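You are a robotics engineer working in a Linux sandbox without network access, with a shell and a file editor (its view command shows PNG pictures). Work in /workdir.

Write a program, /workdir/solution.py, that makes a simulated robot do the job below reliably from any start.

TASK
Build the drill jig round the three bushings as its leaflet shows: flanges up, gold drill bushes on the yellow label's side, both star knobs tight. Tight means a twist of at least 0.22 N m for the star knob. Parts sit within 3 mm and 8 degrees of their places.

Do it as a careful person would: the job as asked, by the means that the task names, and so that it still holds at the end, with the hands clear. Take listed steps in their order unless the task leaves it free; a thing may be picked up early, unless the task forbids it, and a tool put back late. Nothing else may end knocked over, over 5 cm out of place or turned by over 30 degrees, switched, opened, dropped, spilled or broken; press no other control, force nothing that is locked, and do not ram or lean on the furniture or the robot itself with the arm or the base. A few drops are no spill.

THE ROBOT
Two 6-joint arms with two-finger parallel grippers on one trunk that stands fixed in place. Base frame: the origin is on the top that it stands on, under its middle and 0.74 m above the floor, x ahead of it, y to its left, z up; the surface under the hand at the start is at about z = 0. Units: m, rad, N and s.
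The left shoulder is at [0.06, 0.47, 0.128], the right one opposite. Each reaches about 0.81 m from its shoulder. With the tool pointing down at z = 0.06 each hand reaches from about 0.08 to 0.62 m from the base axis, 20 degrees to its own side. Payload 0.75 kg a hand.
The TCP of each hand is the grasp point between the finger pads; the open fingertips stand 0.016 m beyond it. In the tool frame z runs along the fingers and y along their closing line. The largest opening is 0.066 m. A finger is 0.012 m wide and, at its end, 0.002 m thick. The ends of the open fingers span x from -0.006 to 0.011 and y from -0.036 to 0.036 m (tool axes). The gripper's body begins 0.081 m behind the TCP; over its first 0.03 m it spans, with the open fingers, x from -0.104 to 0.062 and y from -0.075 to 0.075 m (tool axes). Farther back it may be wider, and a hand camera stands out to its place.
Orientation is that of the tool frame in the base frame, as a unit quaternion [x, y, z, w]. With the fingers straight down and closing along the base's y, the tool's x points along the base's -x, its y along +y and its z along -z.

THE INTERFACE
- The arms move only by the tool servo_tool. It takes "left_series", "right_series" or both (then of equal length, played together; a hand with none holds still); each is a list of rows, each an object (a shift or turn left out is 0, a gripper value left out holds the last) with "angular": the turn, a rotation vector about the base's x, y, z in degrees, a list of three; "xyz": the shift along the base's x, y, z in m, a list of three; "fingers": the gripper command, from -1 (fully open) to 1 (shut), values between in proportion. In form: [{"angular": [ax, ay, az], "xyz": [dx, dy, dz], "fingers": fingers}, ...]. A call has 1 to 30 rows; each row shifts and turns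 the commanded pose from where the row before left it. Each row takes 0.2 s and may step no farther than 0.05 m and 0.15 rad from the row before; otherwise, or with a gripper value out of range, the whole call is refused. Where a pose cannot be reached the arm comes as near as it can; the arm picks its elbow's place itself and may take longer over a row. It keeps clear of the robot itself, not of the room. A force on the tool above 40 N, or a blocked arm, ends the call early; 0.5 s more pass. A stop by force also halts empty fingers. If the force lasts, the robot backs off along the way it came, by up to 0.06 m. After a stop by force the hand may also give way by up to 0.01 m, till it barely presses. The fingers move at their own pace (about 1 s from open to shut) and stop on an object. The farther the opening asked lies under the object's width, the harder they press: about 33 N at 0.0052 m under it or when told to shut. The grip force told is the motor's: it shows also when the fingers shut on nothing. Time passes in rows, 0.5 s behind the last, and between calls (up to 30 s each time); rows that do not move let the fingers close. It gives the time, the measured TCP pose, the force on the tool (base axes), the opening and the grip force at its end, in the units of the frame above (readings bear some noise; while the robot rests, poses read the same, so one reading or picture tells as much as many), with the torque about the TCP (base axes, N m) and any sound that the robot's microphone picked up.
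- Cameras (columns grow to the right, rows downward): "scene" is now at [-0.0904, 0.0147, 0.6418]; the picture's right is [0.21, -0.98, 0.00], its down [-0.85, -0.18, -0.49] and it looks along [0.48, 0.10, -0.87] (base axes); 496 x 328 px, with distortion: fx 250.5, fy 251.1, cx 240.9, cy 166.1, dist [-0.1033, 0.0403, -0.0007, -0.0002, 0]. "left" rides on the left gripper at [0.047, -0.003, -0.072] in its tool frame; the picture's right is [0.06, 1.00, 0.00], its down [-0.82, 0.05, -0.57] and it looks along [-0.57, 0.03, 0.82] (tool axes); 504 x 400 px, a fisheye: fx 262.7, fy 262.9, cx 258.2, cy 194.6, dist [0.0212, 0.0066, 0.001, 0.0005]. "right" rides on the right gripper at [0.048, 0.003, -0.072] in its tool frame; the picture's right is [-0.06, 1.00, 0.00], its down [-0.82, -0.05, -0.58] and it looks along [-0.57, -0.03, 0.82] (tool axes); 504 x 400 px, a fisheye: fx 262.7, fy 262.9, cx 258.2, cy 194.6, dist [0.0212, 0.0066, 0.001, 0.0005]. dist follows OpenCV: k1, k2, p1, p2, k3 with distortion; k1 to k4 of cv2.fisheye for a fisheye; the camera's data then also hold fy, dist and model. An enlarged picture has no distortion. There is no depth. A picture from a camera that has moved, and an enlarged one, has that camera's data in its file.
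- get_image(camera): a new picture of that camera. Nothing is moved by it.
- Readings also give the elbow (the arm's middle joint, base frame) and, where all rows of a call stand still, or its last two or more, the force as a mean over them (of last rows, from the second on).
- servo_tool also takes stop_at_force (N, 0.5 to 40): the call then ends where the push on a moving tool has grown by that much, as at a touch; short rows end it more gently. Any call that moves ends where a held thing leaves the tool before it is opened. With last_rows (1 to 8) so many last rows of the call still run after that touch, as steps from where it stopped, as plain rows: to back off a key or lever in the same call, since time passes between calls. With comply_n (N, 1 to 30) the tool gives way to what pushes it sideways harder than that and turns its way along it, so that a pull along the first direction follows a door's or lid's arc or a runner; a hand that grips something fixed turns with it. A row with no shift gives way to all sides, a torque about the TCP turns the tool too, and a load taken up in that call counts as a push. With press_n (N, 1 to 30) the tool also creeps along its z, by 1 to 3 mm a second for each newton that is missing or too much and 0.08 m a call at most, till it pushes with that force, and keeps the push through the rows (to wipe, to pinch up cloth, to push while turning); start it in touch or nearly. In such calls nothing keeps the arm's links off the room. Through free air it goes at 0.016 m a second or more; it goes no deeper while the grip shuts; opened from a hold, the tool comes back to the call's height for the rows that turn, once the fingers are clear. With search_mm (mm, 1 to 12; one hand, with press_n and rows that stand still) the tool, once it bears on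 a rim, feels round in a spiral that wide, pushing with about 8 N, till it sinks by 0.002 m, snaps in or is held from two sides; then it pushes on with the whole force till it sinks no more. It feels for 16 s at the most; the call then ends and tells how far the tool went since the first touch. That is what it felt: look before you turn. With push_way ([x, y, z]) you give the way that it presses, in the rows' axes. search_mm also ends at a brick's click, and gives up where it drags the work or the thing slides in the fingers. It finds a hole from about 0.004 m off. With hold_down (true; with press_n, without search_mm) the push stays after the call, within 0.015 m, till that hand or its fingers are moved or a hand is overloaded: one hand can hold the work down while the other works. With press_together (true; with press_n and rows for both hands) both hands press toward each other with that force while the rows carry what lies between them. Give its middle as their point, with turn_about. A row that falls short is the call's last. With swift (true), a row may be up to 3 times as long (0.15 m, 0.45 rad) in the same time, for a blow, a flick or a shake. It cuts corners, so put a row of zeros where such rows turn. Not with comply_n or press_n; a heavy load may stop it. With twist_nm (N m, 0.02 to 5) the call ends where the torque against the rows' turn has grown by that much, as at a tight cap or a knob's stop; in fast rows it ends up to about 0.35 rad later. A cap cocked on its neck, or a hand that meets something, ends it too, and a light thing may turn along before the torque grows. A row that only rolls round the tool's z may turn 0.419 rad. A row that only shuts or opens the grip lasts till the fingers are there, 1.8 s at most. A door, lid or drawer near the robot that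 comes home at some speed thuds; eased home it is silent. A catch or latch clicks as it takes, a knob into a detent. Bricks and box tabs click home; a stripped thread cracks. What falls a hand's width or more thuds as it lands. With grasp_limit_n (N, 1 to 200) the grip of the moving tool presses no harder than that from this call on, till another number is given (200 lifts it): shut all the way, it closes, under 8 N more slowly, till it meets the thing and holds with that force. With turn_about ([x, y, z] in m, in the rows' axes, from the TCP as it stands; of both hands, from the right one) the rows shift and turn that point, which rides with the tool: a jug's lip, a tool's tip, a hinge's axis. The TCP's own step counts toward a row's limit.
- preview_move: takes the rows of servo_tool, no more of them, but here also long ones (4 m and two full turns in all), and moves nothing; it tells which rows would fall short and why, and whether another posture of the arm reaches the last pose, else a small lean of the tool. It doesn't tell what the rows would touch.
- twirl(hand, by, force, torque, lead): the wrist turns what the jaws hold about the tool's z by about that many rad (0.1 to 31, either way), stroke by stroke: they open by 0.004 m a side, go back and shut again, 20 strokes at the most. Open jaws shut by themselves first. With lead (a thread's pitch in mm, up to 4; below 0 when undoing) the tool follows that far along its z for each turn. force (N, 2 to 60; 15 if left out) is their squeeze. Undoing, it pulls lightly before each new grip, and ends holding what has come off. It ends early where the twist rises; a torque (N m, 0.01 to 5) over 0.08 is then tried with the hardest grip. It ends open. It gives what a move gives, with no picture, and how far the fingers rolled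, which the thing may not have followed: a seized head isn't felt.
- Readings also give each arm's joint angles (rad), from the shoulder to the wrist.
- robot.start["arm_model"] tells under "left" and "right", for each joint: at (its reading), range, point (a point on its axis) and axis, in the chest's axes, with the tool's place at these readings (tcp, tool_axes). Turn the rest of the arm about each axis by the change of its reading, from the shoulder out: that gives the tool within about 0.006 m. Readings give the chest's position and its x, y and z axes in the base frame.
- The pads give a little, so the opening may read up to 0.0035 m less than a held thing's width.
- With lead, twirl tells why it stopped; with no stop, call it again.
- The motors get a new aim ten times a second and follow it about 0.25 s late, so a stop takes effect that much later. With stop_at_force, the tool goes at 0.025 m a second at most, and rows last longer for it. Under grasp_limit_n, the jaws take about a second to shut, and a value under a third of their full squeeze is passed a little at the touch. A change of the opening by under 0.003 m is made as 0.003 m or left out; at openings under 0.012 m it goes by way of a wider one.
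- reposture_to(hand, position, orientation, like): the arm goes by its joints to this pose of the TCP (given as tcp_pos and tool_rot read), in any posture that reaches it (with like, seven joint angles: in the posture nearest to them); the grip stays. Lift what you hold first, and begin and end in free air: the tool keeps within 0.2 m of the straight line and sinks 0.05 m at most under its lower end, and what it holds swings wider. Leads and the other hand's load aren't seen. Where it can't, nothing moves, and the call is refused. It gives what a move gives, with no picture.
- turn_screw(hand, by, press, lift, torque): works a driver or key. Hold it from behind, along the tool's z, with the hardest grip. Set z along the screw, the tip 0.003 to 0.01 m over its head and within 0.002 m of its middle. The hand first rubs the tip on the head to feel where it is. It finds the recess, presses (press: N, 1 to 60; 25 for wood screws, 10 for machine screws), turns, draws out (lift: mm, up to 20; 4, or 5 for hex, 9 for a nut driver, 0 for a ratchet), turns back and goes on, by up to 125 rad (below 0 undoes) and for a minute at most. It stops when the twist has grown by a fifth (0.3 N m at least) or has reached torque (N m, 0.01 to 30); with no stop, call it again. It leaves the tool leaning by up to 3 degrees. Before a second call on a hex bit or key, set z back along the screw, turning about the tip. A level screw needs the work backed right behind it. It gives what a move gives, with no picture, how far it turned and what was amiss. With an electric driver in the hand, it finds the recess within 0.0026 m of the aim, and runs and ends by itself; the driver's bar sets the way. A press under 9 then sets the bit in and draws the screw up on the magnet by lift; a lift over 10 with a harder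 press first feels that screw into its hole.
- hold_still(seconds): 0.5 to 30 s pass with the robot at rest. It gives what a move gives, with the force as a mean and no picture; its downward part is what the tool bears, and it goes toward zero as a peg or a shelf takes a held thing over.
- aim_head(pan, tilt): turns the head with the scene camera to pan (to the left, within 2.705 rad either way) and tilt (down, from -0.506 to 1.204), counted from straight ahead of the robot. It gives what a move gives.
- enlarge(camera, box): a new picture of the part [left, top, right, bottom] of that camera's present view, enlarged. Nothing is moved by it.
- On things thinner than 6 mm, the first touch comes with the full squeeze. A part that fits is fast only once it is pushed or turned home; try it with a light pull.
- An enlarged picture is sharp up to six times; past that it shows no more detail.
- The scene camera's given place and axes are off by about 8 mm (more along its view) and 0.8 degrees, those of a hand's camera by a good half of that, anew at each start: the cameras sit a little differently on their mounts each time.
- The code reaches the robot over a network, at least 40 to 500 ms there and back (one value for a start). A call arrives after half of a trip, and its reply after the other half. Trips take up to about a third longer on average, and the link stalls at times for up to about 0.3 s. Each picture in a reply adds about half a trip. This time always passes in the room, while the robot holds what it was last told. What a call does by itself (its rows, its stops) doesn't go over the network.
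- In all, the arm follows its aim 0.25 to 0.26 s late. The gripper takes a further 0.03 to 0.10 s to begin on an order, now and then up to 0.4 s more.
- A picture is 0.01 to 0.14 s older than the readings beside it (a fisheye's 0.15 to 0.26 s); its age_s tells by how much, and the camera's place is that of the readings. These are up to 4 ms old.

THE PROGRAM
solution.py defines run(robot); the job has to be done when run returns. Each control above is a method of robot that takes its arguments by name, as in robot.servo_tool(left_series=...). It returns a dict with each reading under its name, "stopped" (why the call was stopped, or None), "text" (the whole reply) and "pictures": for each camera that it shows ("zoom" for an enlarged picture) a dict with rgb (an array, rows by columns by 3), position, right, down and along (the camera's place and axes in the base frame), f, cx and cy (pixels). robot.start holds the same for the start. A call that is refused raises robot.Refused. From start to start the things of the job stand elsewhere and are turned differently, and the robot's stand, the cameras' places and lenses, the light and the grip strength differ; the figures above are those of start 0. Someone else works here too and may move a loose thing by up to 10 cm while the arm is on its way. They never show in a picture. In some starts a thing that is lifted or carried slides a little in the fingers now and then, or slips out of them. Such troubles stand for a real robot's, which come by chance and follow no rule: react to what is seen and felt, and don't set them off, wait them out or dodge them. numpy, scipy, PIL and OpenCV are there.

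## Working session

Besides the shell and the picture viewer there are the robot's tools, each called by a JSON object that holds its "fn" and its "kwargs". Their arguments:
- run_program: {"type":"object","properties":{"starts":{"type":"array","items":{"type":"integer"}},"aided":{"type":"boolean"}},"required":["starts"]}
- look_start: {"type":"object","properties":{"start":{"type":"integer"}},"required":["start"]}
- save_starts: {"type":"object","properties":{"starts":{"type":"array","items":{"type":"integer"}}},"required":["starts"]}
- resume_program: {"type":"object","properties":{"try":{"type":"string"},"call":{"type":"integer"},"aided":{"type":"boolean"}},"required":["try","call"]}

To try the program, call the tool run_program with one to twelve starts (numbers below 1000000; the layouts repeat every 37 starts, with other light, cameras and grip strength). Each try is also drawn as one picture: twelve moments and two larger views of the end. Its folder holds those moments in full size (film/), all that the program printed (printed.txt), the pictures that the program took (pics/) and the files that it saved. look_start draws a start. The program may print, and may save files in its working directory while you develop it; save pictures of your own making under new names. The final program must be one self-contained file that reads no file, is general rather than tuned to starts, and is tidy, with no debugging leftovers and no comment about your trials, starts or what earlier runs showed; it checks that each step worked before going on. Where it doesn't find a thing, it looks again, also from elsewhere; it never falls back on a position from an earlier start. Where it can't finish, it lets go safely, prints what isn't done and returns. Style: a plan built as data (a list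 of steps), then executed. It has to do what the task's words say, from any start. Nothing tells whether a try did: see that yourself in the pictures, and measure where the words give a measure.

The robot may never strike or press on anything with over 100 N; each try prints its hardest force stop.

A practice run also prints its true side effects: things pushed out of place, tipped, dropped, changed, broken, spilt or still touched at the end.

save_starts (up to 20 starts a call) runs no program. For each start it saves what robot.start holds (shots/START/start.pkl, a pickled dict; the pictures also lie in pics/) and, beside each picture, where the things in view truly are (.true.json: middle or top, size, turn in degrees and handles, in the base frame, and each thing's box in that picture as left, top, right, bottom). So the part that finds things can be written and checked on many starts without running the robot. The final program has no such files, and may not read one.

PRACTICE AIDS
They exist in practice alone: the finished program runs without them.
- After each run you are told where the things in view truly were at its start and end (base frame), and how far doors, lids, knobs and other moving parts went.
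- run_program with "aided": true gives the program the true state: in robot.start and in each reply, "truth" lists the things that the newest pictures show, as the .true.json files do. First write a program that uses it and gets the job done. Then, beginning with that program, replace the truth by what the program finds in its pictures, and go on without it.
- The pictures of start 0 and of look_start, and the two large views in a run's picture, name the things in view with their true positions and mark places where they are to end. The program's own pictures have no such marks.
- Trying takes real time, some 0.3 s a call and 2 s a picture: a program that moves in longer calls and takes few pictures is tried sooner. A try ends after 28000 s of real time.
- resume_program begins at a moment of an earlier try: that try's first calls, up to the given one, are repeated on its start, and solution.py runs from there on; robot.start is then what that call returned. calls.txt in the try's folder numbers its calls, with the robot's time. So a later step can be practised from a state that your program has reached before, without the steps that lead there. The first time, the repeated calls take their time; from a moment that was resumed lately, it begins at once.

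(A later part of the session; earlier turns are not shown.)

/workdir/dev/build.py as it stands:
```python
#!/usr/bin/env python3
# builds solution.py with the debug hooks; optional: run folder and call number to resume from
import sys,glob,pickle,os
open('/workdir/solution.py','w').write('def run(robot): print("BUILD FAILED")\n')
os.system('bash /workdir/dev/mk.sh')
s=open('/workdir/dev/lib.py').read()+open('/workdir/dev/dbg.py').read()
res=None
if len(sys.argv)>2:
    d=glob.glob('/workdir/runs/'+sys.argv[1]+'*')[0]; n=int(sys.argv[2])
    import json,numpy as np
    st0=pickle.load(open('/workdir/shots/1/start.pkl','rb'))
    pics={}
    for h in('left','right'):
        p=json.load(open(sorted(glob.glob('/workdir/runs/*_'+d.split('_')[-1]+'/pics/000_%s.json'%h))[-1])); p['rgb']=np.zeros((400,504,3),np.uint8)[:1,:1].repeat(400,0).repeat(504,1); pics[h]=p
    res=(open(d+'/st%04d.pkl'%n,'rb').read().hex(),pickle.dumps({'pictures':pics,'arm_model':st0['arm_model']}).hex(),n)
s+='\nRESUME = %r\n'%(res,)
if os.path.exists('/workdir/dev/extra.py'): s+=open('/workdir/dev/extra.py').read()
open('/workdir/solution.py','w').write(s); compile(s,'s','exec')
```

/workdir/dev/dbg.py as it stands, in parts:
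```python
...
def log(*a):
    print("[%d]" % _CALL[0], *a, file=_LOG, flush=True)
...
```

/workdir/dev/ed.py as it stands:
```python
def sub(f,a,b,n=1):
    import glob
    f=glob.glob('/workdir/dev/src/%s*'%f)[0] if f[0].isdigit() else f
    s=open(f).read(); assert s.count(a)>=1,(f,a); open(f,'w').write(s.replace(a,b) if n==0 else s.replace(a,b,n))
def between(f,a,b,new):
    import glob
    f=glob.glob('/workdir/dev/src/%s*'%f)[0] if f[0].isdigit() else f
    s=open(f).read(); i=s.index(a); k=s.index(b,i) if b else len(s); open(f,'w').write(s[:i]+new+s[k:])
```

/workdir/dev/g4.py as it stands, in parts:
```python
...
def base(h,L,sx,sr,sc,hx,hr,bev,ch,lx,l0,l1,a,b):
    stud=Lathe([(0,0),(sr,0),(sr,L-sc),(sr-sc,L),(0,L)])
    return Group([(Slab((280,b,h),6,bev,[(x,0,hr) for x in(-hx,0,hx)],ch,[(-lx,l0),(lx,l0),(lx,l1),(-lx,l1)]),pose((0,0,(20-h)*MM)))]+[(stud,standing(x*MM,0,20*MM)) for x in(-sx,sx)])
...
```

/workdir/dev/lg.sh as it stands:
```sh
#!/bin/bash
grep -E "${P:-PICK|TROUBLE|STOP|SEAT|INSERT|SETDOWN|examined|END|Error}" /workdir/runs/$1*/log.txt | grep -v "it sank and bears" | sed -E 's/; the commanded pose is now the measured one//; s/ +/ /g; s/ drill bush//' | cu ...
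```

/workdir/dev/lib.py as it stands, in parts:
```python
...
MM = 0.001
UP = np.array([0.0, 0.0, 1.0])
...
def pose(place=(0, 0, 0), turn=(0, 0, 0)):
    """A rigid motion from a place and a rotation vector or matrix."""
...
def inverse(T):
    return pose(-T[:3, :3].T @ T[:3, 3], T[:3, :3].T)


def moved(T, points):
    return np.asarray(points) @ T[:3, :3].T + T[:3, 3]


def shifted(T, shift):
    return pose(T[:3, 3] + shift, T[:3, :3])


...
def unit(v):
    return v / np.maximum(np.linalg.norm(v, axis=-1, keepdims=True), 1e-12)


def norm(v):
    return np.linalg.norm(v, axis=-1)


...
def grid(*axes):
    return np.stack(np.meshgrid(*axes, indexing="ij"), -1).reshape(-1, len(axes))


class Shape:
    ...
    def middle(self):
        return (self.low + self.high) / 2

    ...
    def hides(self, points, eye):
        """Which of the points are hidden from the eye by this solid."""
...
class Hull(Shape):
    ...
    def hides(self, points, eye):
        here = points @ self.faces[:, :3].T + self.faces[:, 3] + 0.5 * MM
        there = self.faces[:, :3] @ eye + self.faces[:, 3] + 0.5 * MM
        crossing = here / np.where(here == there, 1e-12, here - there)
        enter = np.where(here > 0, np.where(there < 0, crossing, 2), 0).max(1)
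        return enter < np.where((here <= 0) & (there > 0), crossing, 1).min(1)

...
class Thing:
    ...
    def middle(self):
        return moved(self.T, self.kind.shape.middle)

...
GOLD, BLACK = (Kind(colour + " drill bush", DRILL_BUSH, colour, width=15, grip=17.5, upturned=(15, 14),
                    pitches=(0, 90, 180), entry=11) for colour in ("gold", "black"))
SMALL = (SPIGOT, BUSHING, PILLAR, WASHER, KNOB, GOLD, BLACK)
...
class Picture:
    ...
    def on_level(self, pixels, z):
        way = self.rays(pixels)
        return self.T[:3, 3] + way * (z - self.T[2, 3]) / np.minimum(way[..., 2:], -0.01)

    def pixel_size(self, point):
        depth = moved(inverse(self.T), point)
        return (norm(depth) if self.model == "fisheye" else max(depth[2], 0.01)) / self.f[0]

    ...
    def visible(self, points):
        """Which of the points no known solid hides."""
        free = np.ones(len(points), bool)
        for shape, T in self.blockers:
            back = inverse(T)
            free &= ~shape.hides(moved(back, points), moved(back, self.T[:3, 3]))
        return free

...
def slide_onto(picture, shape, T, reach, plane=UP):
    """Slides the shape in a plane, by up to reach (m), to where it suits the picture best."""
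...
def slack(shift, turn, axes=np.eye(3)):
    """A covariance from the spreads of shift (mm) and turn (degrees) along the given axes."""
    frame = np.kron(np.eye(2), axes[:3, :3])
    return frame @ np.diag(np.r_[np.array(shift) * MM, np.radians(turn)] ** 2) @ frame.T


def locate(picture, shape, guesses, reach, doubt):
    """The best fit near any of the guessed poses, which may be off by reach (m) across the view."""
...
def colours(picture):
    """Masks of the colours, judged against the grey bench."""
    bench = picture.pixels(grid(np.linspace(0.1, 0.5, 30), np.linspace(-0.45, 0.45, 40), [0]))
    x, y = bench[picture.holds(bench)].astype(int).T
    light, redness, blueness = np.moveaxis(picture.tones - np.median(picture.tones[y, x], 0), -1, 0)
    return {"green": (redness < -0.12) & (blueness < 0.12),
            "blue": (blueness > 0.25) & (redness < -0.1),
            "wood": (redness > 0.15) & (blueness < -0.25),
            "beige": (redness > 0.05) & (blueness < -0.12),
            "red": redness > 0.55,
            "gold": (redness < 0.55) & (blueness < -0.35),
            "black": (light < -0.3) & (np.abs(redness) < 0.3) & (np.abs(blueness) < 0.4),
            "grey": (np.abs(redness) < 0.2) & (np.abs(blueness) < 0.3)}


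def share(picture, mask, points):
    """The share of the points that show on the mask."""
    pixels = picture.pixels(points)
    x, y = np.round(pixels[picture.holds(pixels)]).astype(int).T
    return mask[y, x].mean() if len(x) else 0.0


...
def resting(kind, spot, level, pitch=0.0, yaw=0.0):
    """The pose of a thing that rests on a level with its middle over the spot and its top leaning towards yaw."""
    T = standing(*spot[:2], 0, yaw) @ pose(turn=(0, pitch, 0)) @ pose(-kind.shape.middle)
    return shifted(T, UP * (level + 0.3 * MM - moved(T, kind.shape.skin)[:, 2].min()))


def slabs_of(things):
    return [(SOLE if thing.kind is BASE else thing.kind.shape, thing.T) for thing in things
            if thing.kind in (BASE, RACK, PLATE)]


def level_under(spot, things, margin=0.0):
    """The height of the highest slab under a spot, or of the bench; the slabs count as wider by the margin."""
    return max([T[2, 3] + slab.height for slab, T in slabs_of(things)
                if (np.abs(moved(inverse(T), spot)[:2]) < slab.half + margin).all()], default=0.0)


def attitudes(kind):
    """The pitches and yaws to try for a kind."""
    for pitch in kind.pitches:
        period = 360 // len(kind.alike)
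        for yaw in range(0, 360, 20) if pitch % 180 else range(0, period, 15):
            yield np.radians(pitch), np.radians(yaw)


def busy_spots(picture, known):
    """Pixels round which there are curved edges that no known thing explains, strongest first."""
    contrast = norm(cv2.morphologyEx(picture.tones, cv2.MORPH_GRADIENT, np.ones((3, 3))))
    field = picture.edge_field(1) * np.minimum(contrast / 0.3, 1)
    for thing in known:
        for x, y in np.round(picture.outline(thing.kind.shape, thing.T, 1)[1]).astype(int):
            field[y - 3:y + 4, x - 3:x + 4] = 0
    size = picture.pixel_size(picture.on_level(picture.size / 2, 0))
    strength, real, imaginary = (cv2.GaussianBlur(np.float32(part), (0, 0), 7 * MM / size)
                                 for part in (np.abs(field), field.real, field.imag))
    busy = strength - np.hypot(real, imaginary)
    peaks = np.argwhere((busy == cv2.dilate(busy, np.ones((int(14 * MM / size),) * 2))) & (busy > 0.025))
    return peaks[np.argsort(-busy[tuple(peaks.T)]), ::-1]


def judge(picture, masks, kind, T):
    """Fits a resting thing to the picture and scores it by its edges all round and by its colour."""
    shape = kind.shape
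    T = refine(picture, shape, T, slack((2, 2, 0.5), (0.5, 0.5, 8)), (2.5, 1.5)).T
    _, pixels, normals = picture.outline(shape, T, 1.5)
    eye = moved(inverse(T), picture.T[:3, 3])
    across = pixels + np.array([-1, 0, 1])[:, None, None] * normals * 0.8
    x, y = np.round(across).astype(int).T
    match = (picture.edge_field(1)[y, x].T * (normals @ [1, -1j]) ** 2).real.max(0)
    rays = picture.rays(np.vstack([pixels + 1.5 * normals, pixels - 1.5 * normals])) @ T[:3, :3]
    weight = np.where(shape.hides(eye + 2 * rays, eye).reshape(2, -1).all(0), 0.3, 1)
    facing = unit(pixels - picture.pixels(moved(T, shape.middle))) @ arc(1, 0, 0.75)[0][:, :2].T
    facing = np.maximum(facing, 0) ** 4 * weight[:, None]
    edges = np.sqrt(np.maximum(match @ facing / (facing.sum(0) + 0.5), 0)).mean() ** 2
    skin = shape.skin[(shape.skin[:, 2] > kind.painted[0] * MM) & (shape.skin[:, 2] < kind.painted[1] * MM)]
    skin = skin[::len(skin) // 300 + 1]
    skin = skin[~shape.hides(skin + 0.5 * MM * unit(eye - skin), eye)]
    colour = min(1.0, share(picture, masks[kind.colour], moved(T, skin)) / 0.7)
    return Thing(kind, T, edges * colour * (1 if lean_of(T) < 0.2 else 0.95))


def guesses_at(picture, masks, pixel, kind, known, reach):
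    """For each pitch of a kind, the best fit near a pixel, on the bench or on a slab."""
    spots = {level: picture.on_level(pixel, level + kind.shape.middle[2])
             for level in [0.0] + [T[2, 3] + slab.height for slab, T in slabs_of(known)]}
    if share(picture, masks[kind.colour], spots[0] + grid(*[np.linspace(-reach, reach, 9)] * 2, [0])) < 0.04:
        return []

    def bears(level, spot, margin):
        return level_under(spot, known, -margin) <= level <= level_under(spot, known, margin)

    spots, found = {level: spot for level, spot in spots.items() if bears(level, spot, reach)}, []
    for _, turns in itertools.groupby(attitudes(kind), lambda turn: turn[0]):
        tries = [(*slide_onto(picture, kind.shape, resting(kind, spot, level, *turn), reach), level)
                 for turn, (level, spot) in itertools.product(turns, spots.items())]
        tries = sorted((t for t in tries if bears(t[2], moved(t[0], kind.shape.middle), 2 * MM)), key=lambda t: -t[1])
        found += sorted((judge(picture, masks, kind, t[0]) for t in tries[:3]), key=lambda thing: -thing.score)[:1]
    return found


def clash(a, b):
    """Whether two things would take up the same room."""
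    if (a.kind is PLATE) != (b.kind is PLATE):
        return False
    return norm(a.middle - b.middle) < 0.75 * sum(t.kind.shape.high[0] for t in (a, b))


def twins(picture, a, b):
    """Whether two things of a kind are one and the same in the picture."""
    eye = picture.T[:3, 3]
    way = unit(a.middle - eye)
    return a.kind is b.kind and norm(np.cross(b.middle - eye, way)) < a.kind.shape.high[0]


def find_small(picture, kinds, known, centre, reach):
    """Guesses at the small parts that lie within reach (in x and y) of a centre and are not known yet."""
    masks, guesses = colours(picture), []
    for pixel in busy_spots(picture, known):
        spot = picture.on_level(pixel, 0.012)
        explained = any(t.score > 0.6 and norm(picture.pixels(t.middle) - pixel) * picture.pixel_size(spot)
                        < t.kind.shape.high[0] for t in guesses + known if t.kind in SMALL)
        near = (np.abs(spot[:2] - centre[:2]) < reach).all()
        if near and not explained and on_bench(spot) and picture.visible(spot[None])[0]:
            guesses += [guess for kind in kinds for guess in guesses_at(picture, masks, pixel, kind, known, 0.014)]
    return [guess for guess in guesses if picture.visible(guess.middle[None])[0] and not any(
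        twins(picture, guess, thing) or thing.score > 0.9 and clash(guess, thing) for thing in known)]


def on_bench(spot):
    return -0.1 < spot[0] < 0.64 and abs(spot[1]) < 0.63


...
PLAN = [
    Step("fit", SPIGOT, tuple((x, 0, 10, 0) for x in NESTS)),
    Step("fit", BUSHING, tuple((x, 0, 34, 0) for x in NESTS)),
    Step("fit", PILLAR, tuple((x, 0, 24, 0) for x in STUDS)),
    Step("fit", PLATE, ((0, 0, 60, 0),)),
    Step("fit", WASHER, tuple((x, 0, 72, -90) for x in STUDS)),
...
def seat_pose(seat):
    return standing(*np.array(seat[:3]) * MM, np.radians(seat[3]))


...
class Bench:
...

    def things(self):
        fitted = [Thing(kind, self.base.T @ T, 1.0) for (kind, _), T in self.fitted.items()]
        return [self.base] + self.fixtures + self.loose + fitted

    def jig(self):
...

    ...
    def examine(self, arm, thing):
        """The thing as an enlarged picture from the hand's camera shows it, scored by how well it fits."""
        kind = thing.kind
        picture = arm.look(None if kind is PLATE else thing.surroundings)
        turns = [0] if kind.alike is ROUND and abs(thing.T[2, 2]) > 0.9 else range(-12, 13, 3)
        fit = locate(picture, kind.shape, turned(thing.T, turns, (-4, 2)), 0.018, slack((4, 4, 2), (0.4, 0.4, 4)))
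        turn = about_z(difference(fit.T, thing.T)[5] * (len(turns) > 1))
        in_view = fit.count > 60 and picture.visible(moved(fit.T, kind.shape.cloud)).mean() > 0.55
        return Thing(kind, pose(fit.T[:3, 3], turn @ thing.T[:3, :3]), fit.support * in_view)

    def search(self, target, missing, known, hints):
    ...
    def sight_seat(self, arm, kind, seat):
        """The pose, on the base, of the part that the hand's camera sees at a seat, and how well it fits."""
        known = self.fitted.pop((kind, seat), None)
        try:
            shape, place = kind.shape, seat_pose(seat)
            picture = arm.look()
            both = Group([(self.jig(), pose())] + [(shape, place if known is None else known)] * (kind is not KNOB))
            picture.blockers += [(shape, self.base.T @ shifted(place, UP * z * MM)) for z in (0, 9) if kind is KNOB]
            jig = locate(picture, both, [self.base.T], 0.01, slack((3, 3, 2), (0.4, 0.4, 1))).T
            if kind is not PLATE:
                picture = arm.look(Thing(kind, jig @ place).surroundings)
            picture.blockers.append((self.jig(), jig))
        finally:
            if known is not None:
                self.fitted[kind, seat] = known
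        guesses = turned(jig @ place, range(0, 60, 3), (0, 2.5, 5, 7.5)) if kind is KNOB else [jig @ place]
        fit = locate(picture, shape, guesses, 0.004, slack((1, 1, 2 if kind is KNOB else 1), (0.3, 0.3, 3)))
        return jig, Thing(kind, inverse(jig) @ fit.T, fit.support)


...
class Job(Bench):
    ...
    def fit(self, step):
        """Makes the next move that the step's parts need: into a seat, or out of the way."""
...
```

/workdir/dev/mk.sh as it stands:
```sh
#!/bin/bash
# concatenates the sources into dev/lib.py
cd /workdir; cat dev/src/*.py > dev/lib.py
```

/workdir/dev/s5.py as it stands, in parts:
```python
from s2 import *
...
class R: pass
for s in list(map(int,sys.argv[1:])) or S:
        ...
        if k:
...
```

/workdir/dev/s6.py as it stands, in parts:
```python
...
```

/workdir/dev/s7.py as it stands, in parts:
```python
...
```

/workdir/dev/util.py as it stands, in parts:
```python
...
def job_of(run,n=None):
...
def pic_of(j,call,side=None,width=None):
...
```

View /workdir/m.png

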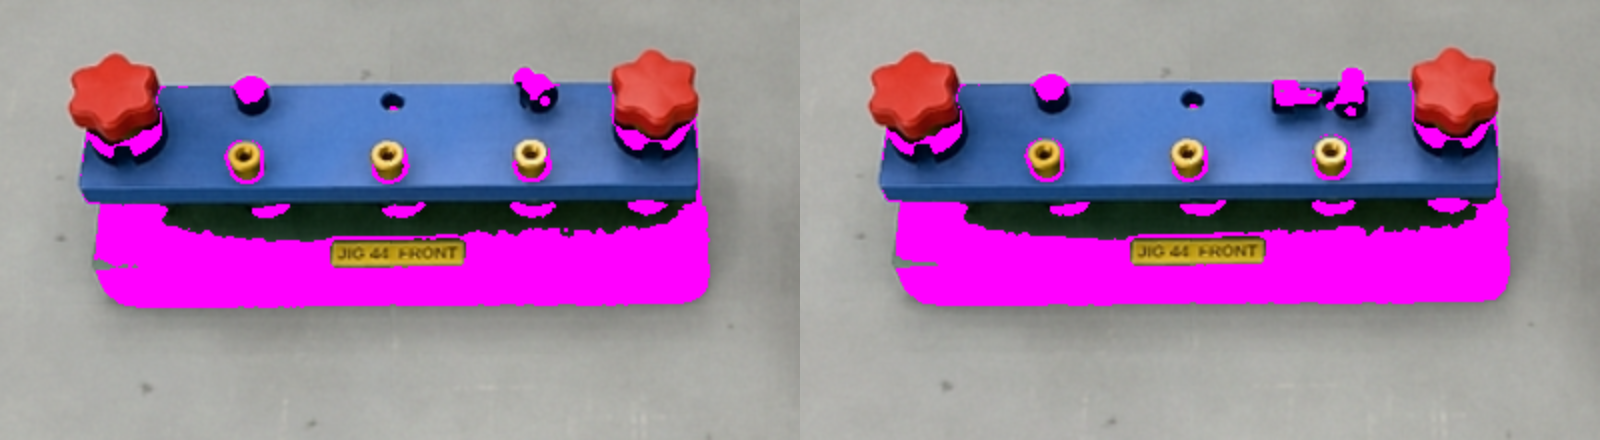

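```bash
cd /workdir/dev; cat > e.py <<'EOF'
from ed import *
sub('35', '''            "black": (light < -0.3) & (np.abs(redness) < 0.3) & (np.abs(blueness) < 0.4),
            "grey": (np.abs(redness) < 0.2) & (np.abs(blueness) < 0.3)}''', '''            "black": (light < -0.3) & (np.abs(redness) < 0.3) & (np.abs(blueness) < 0.4) | (light < -0.95),
            "grey": (np.abs(redness) < 0.2) & (np.abs(blueness) < 0.3) | (light < -0.95)}''')
between('35', 'def guesses_at(', 'def clash', '''def guesses_at(picture, masks, pixel, kind, known, reach):
    """For each pitch of a kind, the best fit near a pixel, on the bench or on a slab."""
    spots = {level: picture.on_level(pixel, level + kind.shape.middle[2])
             for level in [0.0] + [T[2, 3] + slab.height for slab, T in slabs_of(known)]}
    if share(picture, masks[kind.colour], spots[0] + grid(*[np.linspace(-reach, reach, 9)] * 2, [0])) < 0.04:
        return []

    def bears(level, spot, margin):
        return level_under(spot, known, -margin) <= level <= level_under(spot, known, margin)

    def fits(level, turns):
        tries = [slide_onto(picture, kind.shape, resting(kind, spots[level], level, *turn), reach) for turn in turns]
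        tries = [T for T, _ in sorted(tries, key=lambda t: -t[1]) if bears(level, moved(T, kind.shape.middle), 2 * MM)]
        return [judge(picture, masks, kind, T) for T in tries[:3]]

    levels, found = [level for level in spots if bears(level, spots[level], reach)], []
    for pitch in kind.pitches:
        things = [thing for level in levels for thing in fits(level, attitudes(kind, pitch))]
        found += sorted(things, key=lambda thing: -thing.score)[:1]
    return found


''')
between('35', 'def attitudes(', 'def busy_spots', '''def attitudes(kind, pitch):
    """The pitch with each yaw that is worth trying for a kind, in rad."""
    yaws = range(0, 360, 20) if pitch % 180 else range(0, 360 // len(kind.alike), 15)
    return np.radians([(pitch, yaw) for yaw in yaws])


''')
EOF
python3 e.py; bash mk.sh; python3 s7.py; python3 s6.py 040_start13 838 1007 1114 1471
```

```text
1007 nearest busy 7.0 123 190 px size 0.0008882665348497808
   [([397.0, 11.0, 11.0], 0, 0.42), ([413.0, 17.0, 8.0], 90, 0.54), ([348.0, 13.0, 82.0], 180, 0.34)]
1471 nearest busy 9.0 49 201 px size 0.0008829707703153572
   [([399.0, 40.0, 11.0], 0, 0.28), ([403.0, 41.0, 7.0], 90, 0.31), ([399.0, 40.0, 11.0], 180, 0.27)]
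1471 nearest busy 2.4 80 201 px size 0.0008848785379094896
   [([387.0, 7.0, 11.0], 0, 0.33), ([352.0, 8.0, 80.0], 90, 0.61), ([343.0, 8.0, 82.0], 180, 0.38)]
838 [('black', [432.0, -16.0, 11.0], 0, np.float64(0.73)), ('black', [303.0, -346.0, 11.0], 0, np.float64(0.73)), ('black', [359.0, 23.0, 83.0], 0, np.float64(0.66))]
1007 [('black', [304.0, -345.0, 10.0], 0, np.float64(0.75)), ('black', [413.0, 17.0, 8.0], 90, np.float64(0.55))]
1114 [('black', [352.0, 8.0, 80.0], 90, np.float64(0.62)), ('black', [341.0, 8.0, 82.0], 0, np.float64(0.45))]
1471 [('black', [352.0, 8.0, 80.0], 90, np.float64(0.61))]
```

```bash
cd /workdir/dev; cat > e.py <<'EOF'
from ed import *
sub('35', '''        tries = [T for T, _ in sorted(tries, key=lambda t: -t[1]) if bears(level, moved(T, kind.shape.middle), 2 * MM)]
        return [judge(picture, masks, kind, T) for T in tries[:3]]
''', '''        things = [Thing(kind, T) for T, _ in sorted(tries, key=lambda result: -result[1])]
        things = [t for t in things if bears(level, t.middle, 2 * MM) and picture.visible(t.middle[None])[0]]
        return [judge(picture, masks, kind, thing.T) for thing in things[:3]]
''')
between('35', 'def find_small(', 'def on_bench', '''def find_small(picture, kinds, known, centre, reach):
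    """Guesses at the small parts that lie within reach (in x and y) of a centre and are not known yet."""
    masks, pixels, guesses = colours(picture), busy_spots(picture, known), []
    spots = picture.on_level(pixels, 0.012)
    worthwhile = (np.abs(spots[:, :2] - centre[:2]) < reach).all(1) & on_bench(spots) & picture.visible(spots)
    picture.blockers += slabs_of(known)
    for pixel, spot in zip(pixels[worthwhile], spots[worthwhile]):
        explained = any(t.score > 0.6 and norm(picture.pixels(t.middle) - pixel) * picture.pixel_size(spot)
                        < t.kind.shape.high[0] and picture.visible(t.middle[None])[0]
                        for t in guesses + known if t.kind in SMALL)
        if not explained:
            guesses += [guess for kind in kinds for guess in guesses_at(picture, masks, pixel, kind, known, 0.014)]
    return [guess for guess in guesses if not any(
        twins(picture, guess, thing) or thing.score > 0.9 and clash(guess, thing) for thing in known)]


''')
sub('35', '''    return -0.1 < spot[0] < 0.64 and abs(spot[1]) < 0.63''', '''    return (np.abs(spot[..., :2] - [0.27, 0]) < [0.37, 0.63]).all(-1)''')
EOF
python3 e.py; bash mk.sh; python3 s6.py 040_start13 838 1007 1114 1471
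```

```text
838 [('black', [432.0, -16.0, 11.0], 0, np.float64(0.73)), ('black', [303.0, -346.0, 11.0], 0, np.float64(0.73)), ('black', [359.0, 23.0, 83.0], 0, np.float64(0.66))]
1007 [('black', [304.0, -345.0, 10.0], 0, np.float64(0.75)), ('black', [357.0, 17.0, 80.0], 90, np.float64(0.51))]
1114 [('black', [352.0, 8.0, 80.0], 90, np.float64(0.62)), ('black', [341.0, 8.0, 82.0], 0, np.float64(0.45))]
1471 [('black', [352.0, 8.0, 80.0], 90, np.float64(0.61))]
```

View /workdir/m.png

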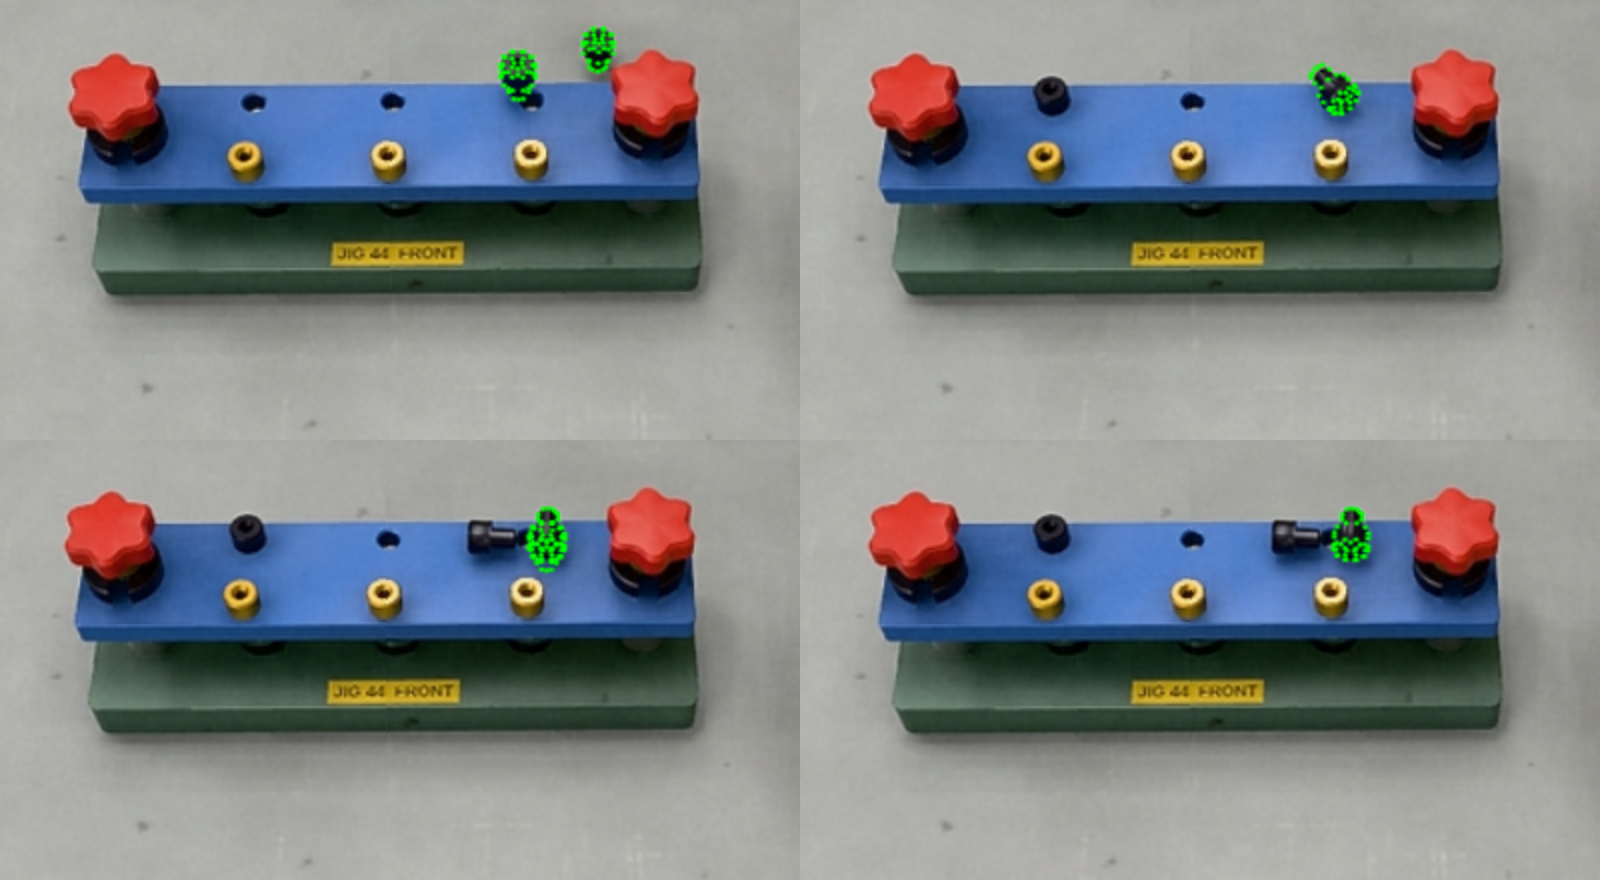

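```bash
cd /workdir/dev; grep -E "STATE" /workdir/runs/040_start13/log.txt | tail -12 | tr '\n' ' '; n=$(grep -E "STATE" /workdir/runs/040_start13/log.txt | sed -E 's/\[([0-9]+)\].*/\1/' | awk '$1>1114' | head -1); echo $n; python3 build.py 040_start13 $n; tail -c 30 ../solution.py; (python3 s5.py > a.txt 2>&1 &)
```

```text
[582] STATE [607] STATE [636] STATE [715] STATE [795] STATE [897] STATE [917] STATE [946] STATE [1065] STATE [1168] STATE [1246] STATE [1449] STATE 1168
e48e8a71e65657575752e', 1168)
```

{"fn": "resume_program", "kwargs": {"try": "040_start13", "call": 1168}}

```text
start 13: the program ran to its end; ended at 2228 s after 122 calls; force stops 0; side effects: none; picture: runs/042_start13/film.png
truly, at the start (base frame, m): jig base middle [0.335, 0.08, 0.045], turned -90.0 degrees; locating spigot middle [0.44, -0.199, 0.022], turned -12.0 degrees; undrilled bushing middle [0.482, 0.434, 0.013], turned -156.0 degrees; gold drill bush middle [0.157, 0.108, 0.011], turned -91.0 degrees; black drill bush middle [0.43, -0.013, 0.011], turned 179.0 degrees; locating spigot middle [0.191, -0.277, 0.022], turned 15.0 degrees; undrilled bushing middle [0.147, 0.311, 0.013], turned 72.0 degrees; gold drill bush middle [0.429, -0.265, 0.011], turned 81.0 degrees; black drill bush middle [0.299, -0.343, 0.011], turned -10.0 degrees; locating spigot middle [0.389, -0.092, 0.022], turned 36.0 degrees; undrilled bushing middle [0.547, 0.299, 0.013], turned -155.0 degrees; gold drill bush middle [0.176, -0.015, 0.011], turned -90.0 degrees; black drill bush middle [0.23, -0.089, 0.011], turned -149.0 degrees; bush plate middle [0.23, 0.157, 0.006], turned -85.0 degrees; spacer pillar middle [0.283, 0.463, 0.018], turned -35.0 degrees; slotted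 washer middle [0.137, 0.093, 0.005], turned -45.0 degrees
truly, at the end (base frame, m): jig base middle [0.335, 0.08, 0.045], turned -90.0 degrees; undrilled bushing middle [0.335, 0.017, 0.047], turned -111.0 degrees; gold drill bush middle [0.353, 0.08, 0.072], turned -15.0 degrees; black drill bush middle [0.353, 0.142, 0.072], turned 62.0 degrees; gold drill bush middle [0.317, 0.08, 0.072], turned 112.0 degrees; black drill bush middle [0.342, 0.036, 0.08], turned -137.0 degrees; gold drill bush middle [0.317, 0.142, 0.072], turned -73.0 degrees; black drill bush middle [0.353, 0.018, 0.072], turned -79.0 degrees; bush plate middle [0.335, 0.08, 0.066], turned -90.0 degrees; slotted washer middle [0.336, -0.035, 0.077], turned -91.0 degrees; spacer pillar middle [0.335, -0.035, 0.042], turned 125.0 degrees; slotted washer middle [0.335, 0.195, 0.077], turned -88.0 degrees; star knob middle [0.335, -0.035, 0.094], turned -27.0 degrees; star knob middle [0.335, 0.195, 0.094], turned 93.0 degrees; bush block middle [0.295, -0.2, 0.011], turned -90.0 degrees; vee block middle [0.63, 0.52, 0.023], turned -80.0 degrees
Trying again: the black drill bush is not where it was.
fitted 19 tight 2 real 214 s
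```

```bash
cd /workdir/dev; P="PICK|TROUBLE|STOP|SEAT|INSERT|SETDOWN|examined|END|Error|LOOSE|guesses|spread 0" W=200 ./lg.sh 042_start13; cat a.txt
```

```text
[1168] PICK t=0 left black at [611. 509. 7.] pitch 90 lean 0.00 yaw 125 -> [480. 391. 7.] cost 0.23 open 31
[1173] examined black [617. 505. 6.] 90 0.40 -> 0.00
[1173] TROUBLE the black is not where it was
[1188] guesses [0. 0.] 76
[1191] guesses [0.48 0.45 0.01] black [634. 544. 11.] 180 0.32; black [627. 533. 10.] 180 0.34
[1192] examined black [626. 529. 11.] 180 0.34 -> 0.00
[1193] examined black [635. 557. 10.] 180 0.32 -> 0.00
[1196] guesses [0.28 0.15 0.01] 
[1197] examined black [350. 12. 76.] 0 0.47 -> 0.00
[1202] guesses [ 0.28 -0.15 0.01] 
[1203] examined black [319. 13. 79.] 0 0.47 -> 0.72
[1203] LOOSE 2 of 2 black [319. 13. 79.] 0 0.72; black [352. 8. 79.] 90 0.62
[1209] SEAT black 0.21 [-2.85 3.19 -0.65] 0.0
[1212] SEAT black 0.20 [-2.34 2.83 -0.79] 0.0
[1212] PICK t=2101 left black at [319. 13. 79.] pitch 0 lean 0.00 yaw 90 -> [354. 81. 61.] cost 2.33 open 31
[1215] examined black [319. 18. 72.] 0 0.72 -> 0.65
[1219] spread 0.0 -> 13.7 24.9
[1230] INSERT True [ 0. 18. 61.] at [ 0.52 18.56 61.56] tilt [-0.25 -0.07] yaw -30.1 F [ 0. 1. 12.]
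[1235] SEAT black 0.65 [0.41 0.08 0.33] 0.0
[1235] PICK t=2130 left black at [352. 8. 79.] pitch 90 lean 0.94 yaw 178 -> [180. 0. 0.] cost 7.93 open 21
[1241] examined black [352. 11. 79.] 90 0.62 -> 0.69
[1245] spread 0.0 -> 13.7 24.9
[1246] SETDOWN
[1256] PICK t=2179 left black at [181. -3. 10.] pitch 0 lean 0.00 yaw -120 -> [355. 19. 61.] cost 0.33 open 31
[1261] examined black [180. -3. 8.] 0 0.62 -> 0.80
[1265] spread 0.0 -> 13.3 25.0
[1280] INSERT True [62. 18. 61.] at [64.6 17.93 60.81] tilt [-0.19 -0.36] yaw 179.7 F [-2. 1. 13.]
[1286] SEAT black 0.72 [-0.06 -0.38 0.68] 0.1
[1290] END fitted 19 real 214 s
1 47s 19 low [('bushi', '0.53'), ('black', '0.54'), ('spigo', '0.58')] err [0.0012 0.0029] 15
   BAD locating spigot [0.453, -0.198, 0.022] 0 0.304
4 46s 19 low [('pilla', '0.60'), ('bushi', '0.62'), ('spigo', '0.62')] err [0.0236 0.3037] 15
5 49s 19 low [('bushi', '0.52'), ('spigo', '0.62'), ('bushi', '0.64')] err [0.0031 0.0064] 15
   BAD undrilled bushing [0.485, 0.143, 0.013] 0 0.001
   BAD gold drill bush [0.181, -0.027, 0.007] 90 0.164
6 43s 18 low [('bushi', '0.49'), ('spigo', '0.53'), ('black', '0.54')] err [0.0121 0.1639] 15
8 48s 19 low [('spigo', '0.56'), ('black', '0.58'), ('bushi', '0.60')] err [0.0011 0.0017] 15
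11 51s 19 low [('gold ', '0.56'), ('bushi', '0.62'), ('spigo', '0.62')] err [0.0011 0.0016] 15
12 42s 19 low [('gold ', '0.54'), ('bushi', '0.62'), ('bushi', '0.63')] err [0.0037 0.0087] 15
13 35s 19 low [('bushi', '0.58'), ('spigo', '0.61'), ('bushi', '0.64')] err [0.0017 0.0034] 15
14 35s 19 low [('spigo', '0.58'), ('bushi', '0.65'), ('bushi', '0.65')] err [0.0014 0.0031] 15
17 49s 19 low [('bushi', '0.55'), ('spigo', '0.64'), ('spigo', '0.64')] err [0.0009 0.0016] 15
```

```bash
cd /workdir/dev; cat > e.py <<'EOF'
from ed import *
sub('35', '''    skin = shape.skin[(shape.skin[:, 2] > kind.painted[0] * MM) & (shape.skin[:, 2] < kind.painted[1] * MM)]
    skin = skin[::len(skin) // 300 + 1]
    skin = skin[~shape.hides(skin + 0.5 * MM * unit(eye - skin), eye)]
    colour = min(1.0, share(picture, masks[kind.colour], moved(T, skin)) / 0.7)
''', '''    colour = min(1.0, share(picture, masks[kind.colour], paintwork(picture, kind, T)) / 0.7)
''')
sub('35', '''def judge(picture''', '''def paintwork(picture, kind, T):
    """Points of a thing that face the camera and have its kind's colour."""
    skin, eye = kind.shape.skin, moved(inverse(T), picture.T[:3, 3])
    skin = skin[(skin[:, 2] > kind.painted[0] * MM) & (skin[:, 2] < kind.painted[1] * MM)]
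    skin = skin[::len(skin) // 300 + 1]
    return moved(T, skin[~kind.shape.hides(skin + 0.5 * MM * unit(eye - skin), eye)])


def true_to_colour(picture, kind, T):
    """Whether a thing's colour suits its kind, where another kind has the same shape."""
    points = paintwork(picture, kind, T)
    golden = share(picture, picture.tones[..., 2] < -0.35, points[picture.visible(points)]) > 0.35
    return kind not in (GOLD, BLACK) or golden == (kind is GOLD)


def judge(picture''')
sub('60', '''        return Thing(kind, pose(fit.T[:3, 3], turn @ thing.T[:3, :3]), fit.support * in_view)
''', '''        seen = Thing(kind, pose(fit.T[:3, 3], turn @ thing.T[:3, :3]))
        taken = any(part.kind.shape is kind.shape and clash(seen, part) for part in self.fitted_parts())
        seen.score = fit.support * (in_view and not taken and true_to_colour(picture, kind, fit.T))
        return seen
''')
sub('60', '''    def things(self):
        fitted = [Thing(kind, self.base.T @ T, 1.0) for (kind, _), T in self.fitted.items()]
        return [self.base] + self.fixtures + self.loose + fitted
''', '''    def fitted_parts(self):
        return [Thing(kind, self.base.T @ T, 1.0) for (kind, _), T in self.fitted.items()]

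    def things(self):
        return [self.base] + self.fixtures + self.loose + self.fitted_parts()
''')
sub('60', '''        return jig, Thing(kind, inverse(jig) @ fit.T, fit.support)''', '''        return jig, Thing(kind, inverse(jig) @ fit.T, fit.support * true_to_colour(picture, kind, fit.T))''')
EOF
python3 e.py; bash mk.sh; cat > c1.py <<'EOF'
from util import *
import re,os
for run in ('030_start4','033_start0','035_start3','035_start8','040_start46','040_start2','040_start5','040_start13','040_start14'):
    d='/workdir/runs/'+run; out={'gold':[],'black':[]}; out2={'gold':[],'black':[]}
    for l in open(d+'/log.txt'):
        m=re.match(r'\[(\d+)\] +examined (gold|black) drill bush \[(.*?)\] (\d+) \S+ -> (\S+)',l)
        if m and float(m[5])>.5:
            n=int(m[1]); j=job_of(run,n); p=pic_of(j,n); kind=GOLD if m[2]=='gold' else BLACK; mid=np.array(m[3].split(),float)*MM
            T=max((locate(p,kind.shape,[shifted(resting(kind,mid,0,*a),UP*(mid[2]-.0105+.003*(m[4]=='90')))for a in attitudes(kind,int(m[4]))],.004,slack((4,4,2),(.4,.4,4))),),key=lambda f:f.support).T
            pts=paintwork(p,kind,T); out[m[2]].append(round(share(p,p.tones[...,2]<-.35,pts[p.visible(pts)]),2))
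        m=re.match(r'\[(\d+)\] +SEAT (gold|black) drill bush (\S+)',l)
        if m and float(m[3])>.45:
            n=int(m[1]); j=job_of(run,n-1); p=pic_of(j,n); kind=GOLD if m[2]=='gold' else BLACK
            T=min((j.base.T@seat_pose(s) for st in PLAN if st.kind is kind for s in st.seats),key=lambda T:norm(p.pixels(T[:3,3])-p.size/2))
            T=locate(p,kind.shape,[T],.008,slack((2,2,2),(.4,.4,4))).T; pts=paintwork(p,kind,T); p.blockers.append((j.jig(),j.base.T)) 
            out2[m[2]].append(round(share(p,p.tones[...,2]<-.35,pts[p.visible(pts)]),2))
    print(run,{k:[float(x) for x in v] for k,v in out.items()},{k:[float(x) for x in v] for k,v in out2.items()})
EOF
python3 c1.py
```

```text
030_start4 {'gold': [], 'black': []} {'gold': [0.9, 0.91, 0.93], 'black': [0.0, 0.0, 0.0]}
033_start0 {'gold': [0.86, 1.0, 0.98, 0.76], 'black': [0.0, 0.0, 0.0, 0.0]} {'gold': [0.94, 0.94, 0.89], 'black': [0.0, 0.0, 0.0]}
035_start3 {'gold': [0.83, 0.72, 0.99, 0.93, 0.8, 1.0, 1.0, 1.0, 0.94, 0.96, 0.98, 0.29], 'black': [0.0, 0.0, 0.0]} {'gold': [0.9, 0.88, 0.72], 'black': [0.0, 0.0, 0.0]}
035_start8 {'gold': [0.98, 1.0, 1.0], 'black': [0.0, 0.0, 0.0, 0.0, 0.0]} {'gold': [0.88, 0.86, 0.89], 'black': [0.0, 0.0, 0.0]}
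040_start46 {'gold': [1.0, 0.96, 0.98], 'black': [0.0, 0.0, 0.0, 0.0, 0.0, 0.0]} {'gold': [0.91, 0.92, 0.88], 'black': [0.0, 0.0, 0.0]}
040_start2 {'gold': [1.0, 1.0, 0.84, 1.0, 1.0, 0.98], 'black': [0.0, 0.0, 0.02]} {'gold': [0.88, 0.92, 0.86], 'black': [0.0, 0.0, 0.0]}
040_start5 {'gold': [0.96, 0.96, 1.0], 'black': [0.0, 0.0, 0.0]} {'gold': [0.88, 0.85, 0.91], 'black': [0.0, 0.0, 0.0]}
040_start13 {'gold': [1.0, 1.0, 1.0], 'black': [0.0, 0.0, 0.0, 0.0, 0.0, 0.02, 0.0]} {'gold': [0.92, 0.9, 0.95], 'black': [0.0]}
040_start14 {'gold': [0.98, 0.96, 1.0], 'black': [0.0, 0.0, 0.0]} {'gold': [0.92, 0.86, 0.96], 'black': [0.0, 0.0, 0.0]}
```

```bash
cd /workdir/dev; ls; wc -l src/*; ls /workdir/runs | tail -8
```

```text
a.txt
a1.py
a2.py
a3.py
a4.py
b.txt
base0.py
build.py
c1.py
cache_1.pkl
cache_11.pkl
cache_12.pkl
cache_13.pkl
cache_14.pkl
cache_17.pkl
cache_4.pkl
cache_5.pkl
cache_6.pkl
cache_8.pkl
d1.py
dbg.py
e.py
ed.py
extra_plate.py
extra_plate2.py
f1.py
f2.py
g1.py
g2.py
g3.py
g4.py
i1.py
k1.py
k2.py
k3.py
k4.py
k5.py
k6.py
k7.py
k8.py
k9.py
kin0.py
l1.py
l2.py
lg.sh
lib.py
m.png
m1.py
m2.py
m3.py
m4.py
mk.sh
mos.py
p1.py
p2.py
p2.txt
poses005.pkl
prof.py
q1.py
q2.py
s1.py
s2.py
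s3.py
s4.py
s5.py
s6.py
s7.py
seg.sh
sm.sh
src
t1.py
util.py
v1.py
v2.py
vis0.py
w1.py
w2.py
    81 src/10_geometry.py
   216 src/20_shapes.py
   126 src/25_parts.py
   186 src/30_vision.py
   217 src/35_survey.py
   312 src/40_arm.py
    69 src/45_calibration.py
   212 src/50_planner.py
   653 src/60_job.py
  2072 total
039_start17
040_start10
040_start13
040_start14
040_start2
040_start46
040_start5
042_start13
```

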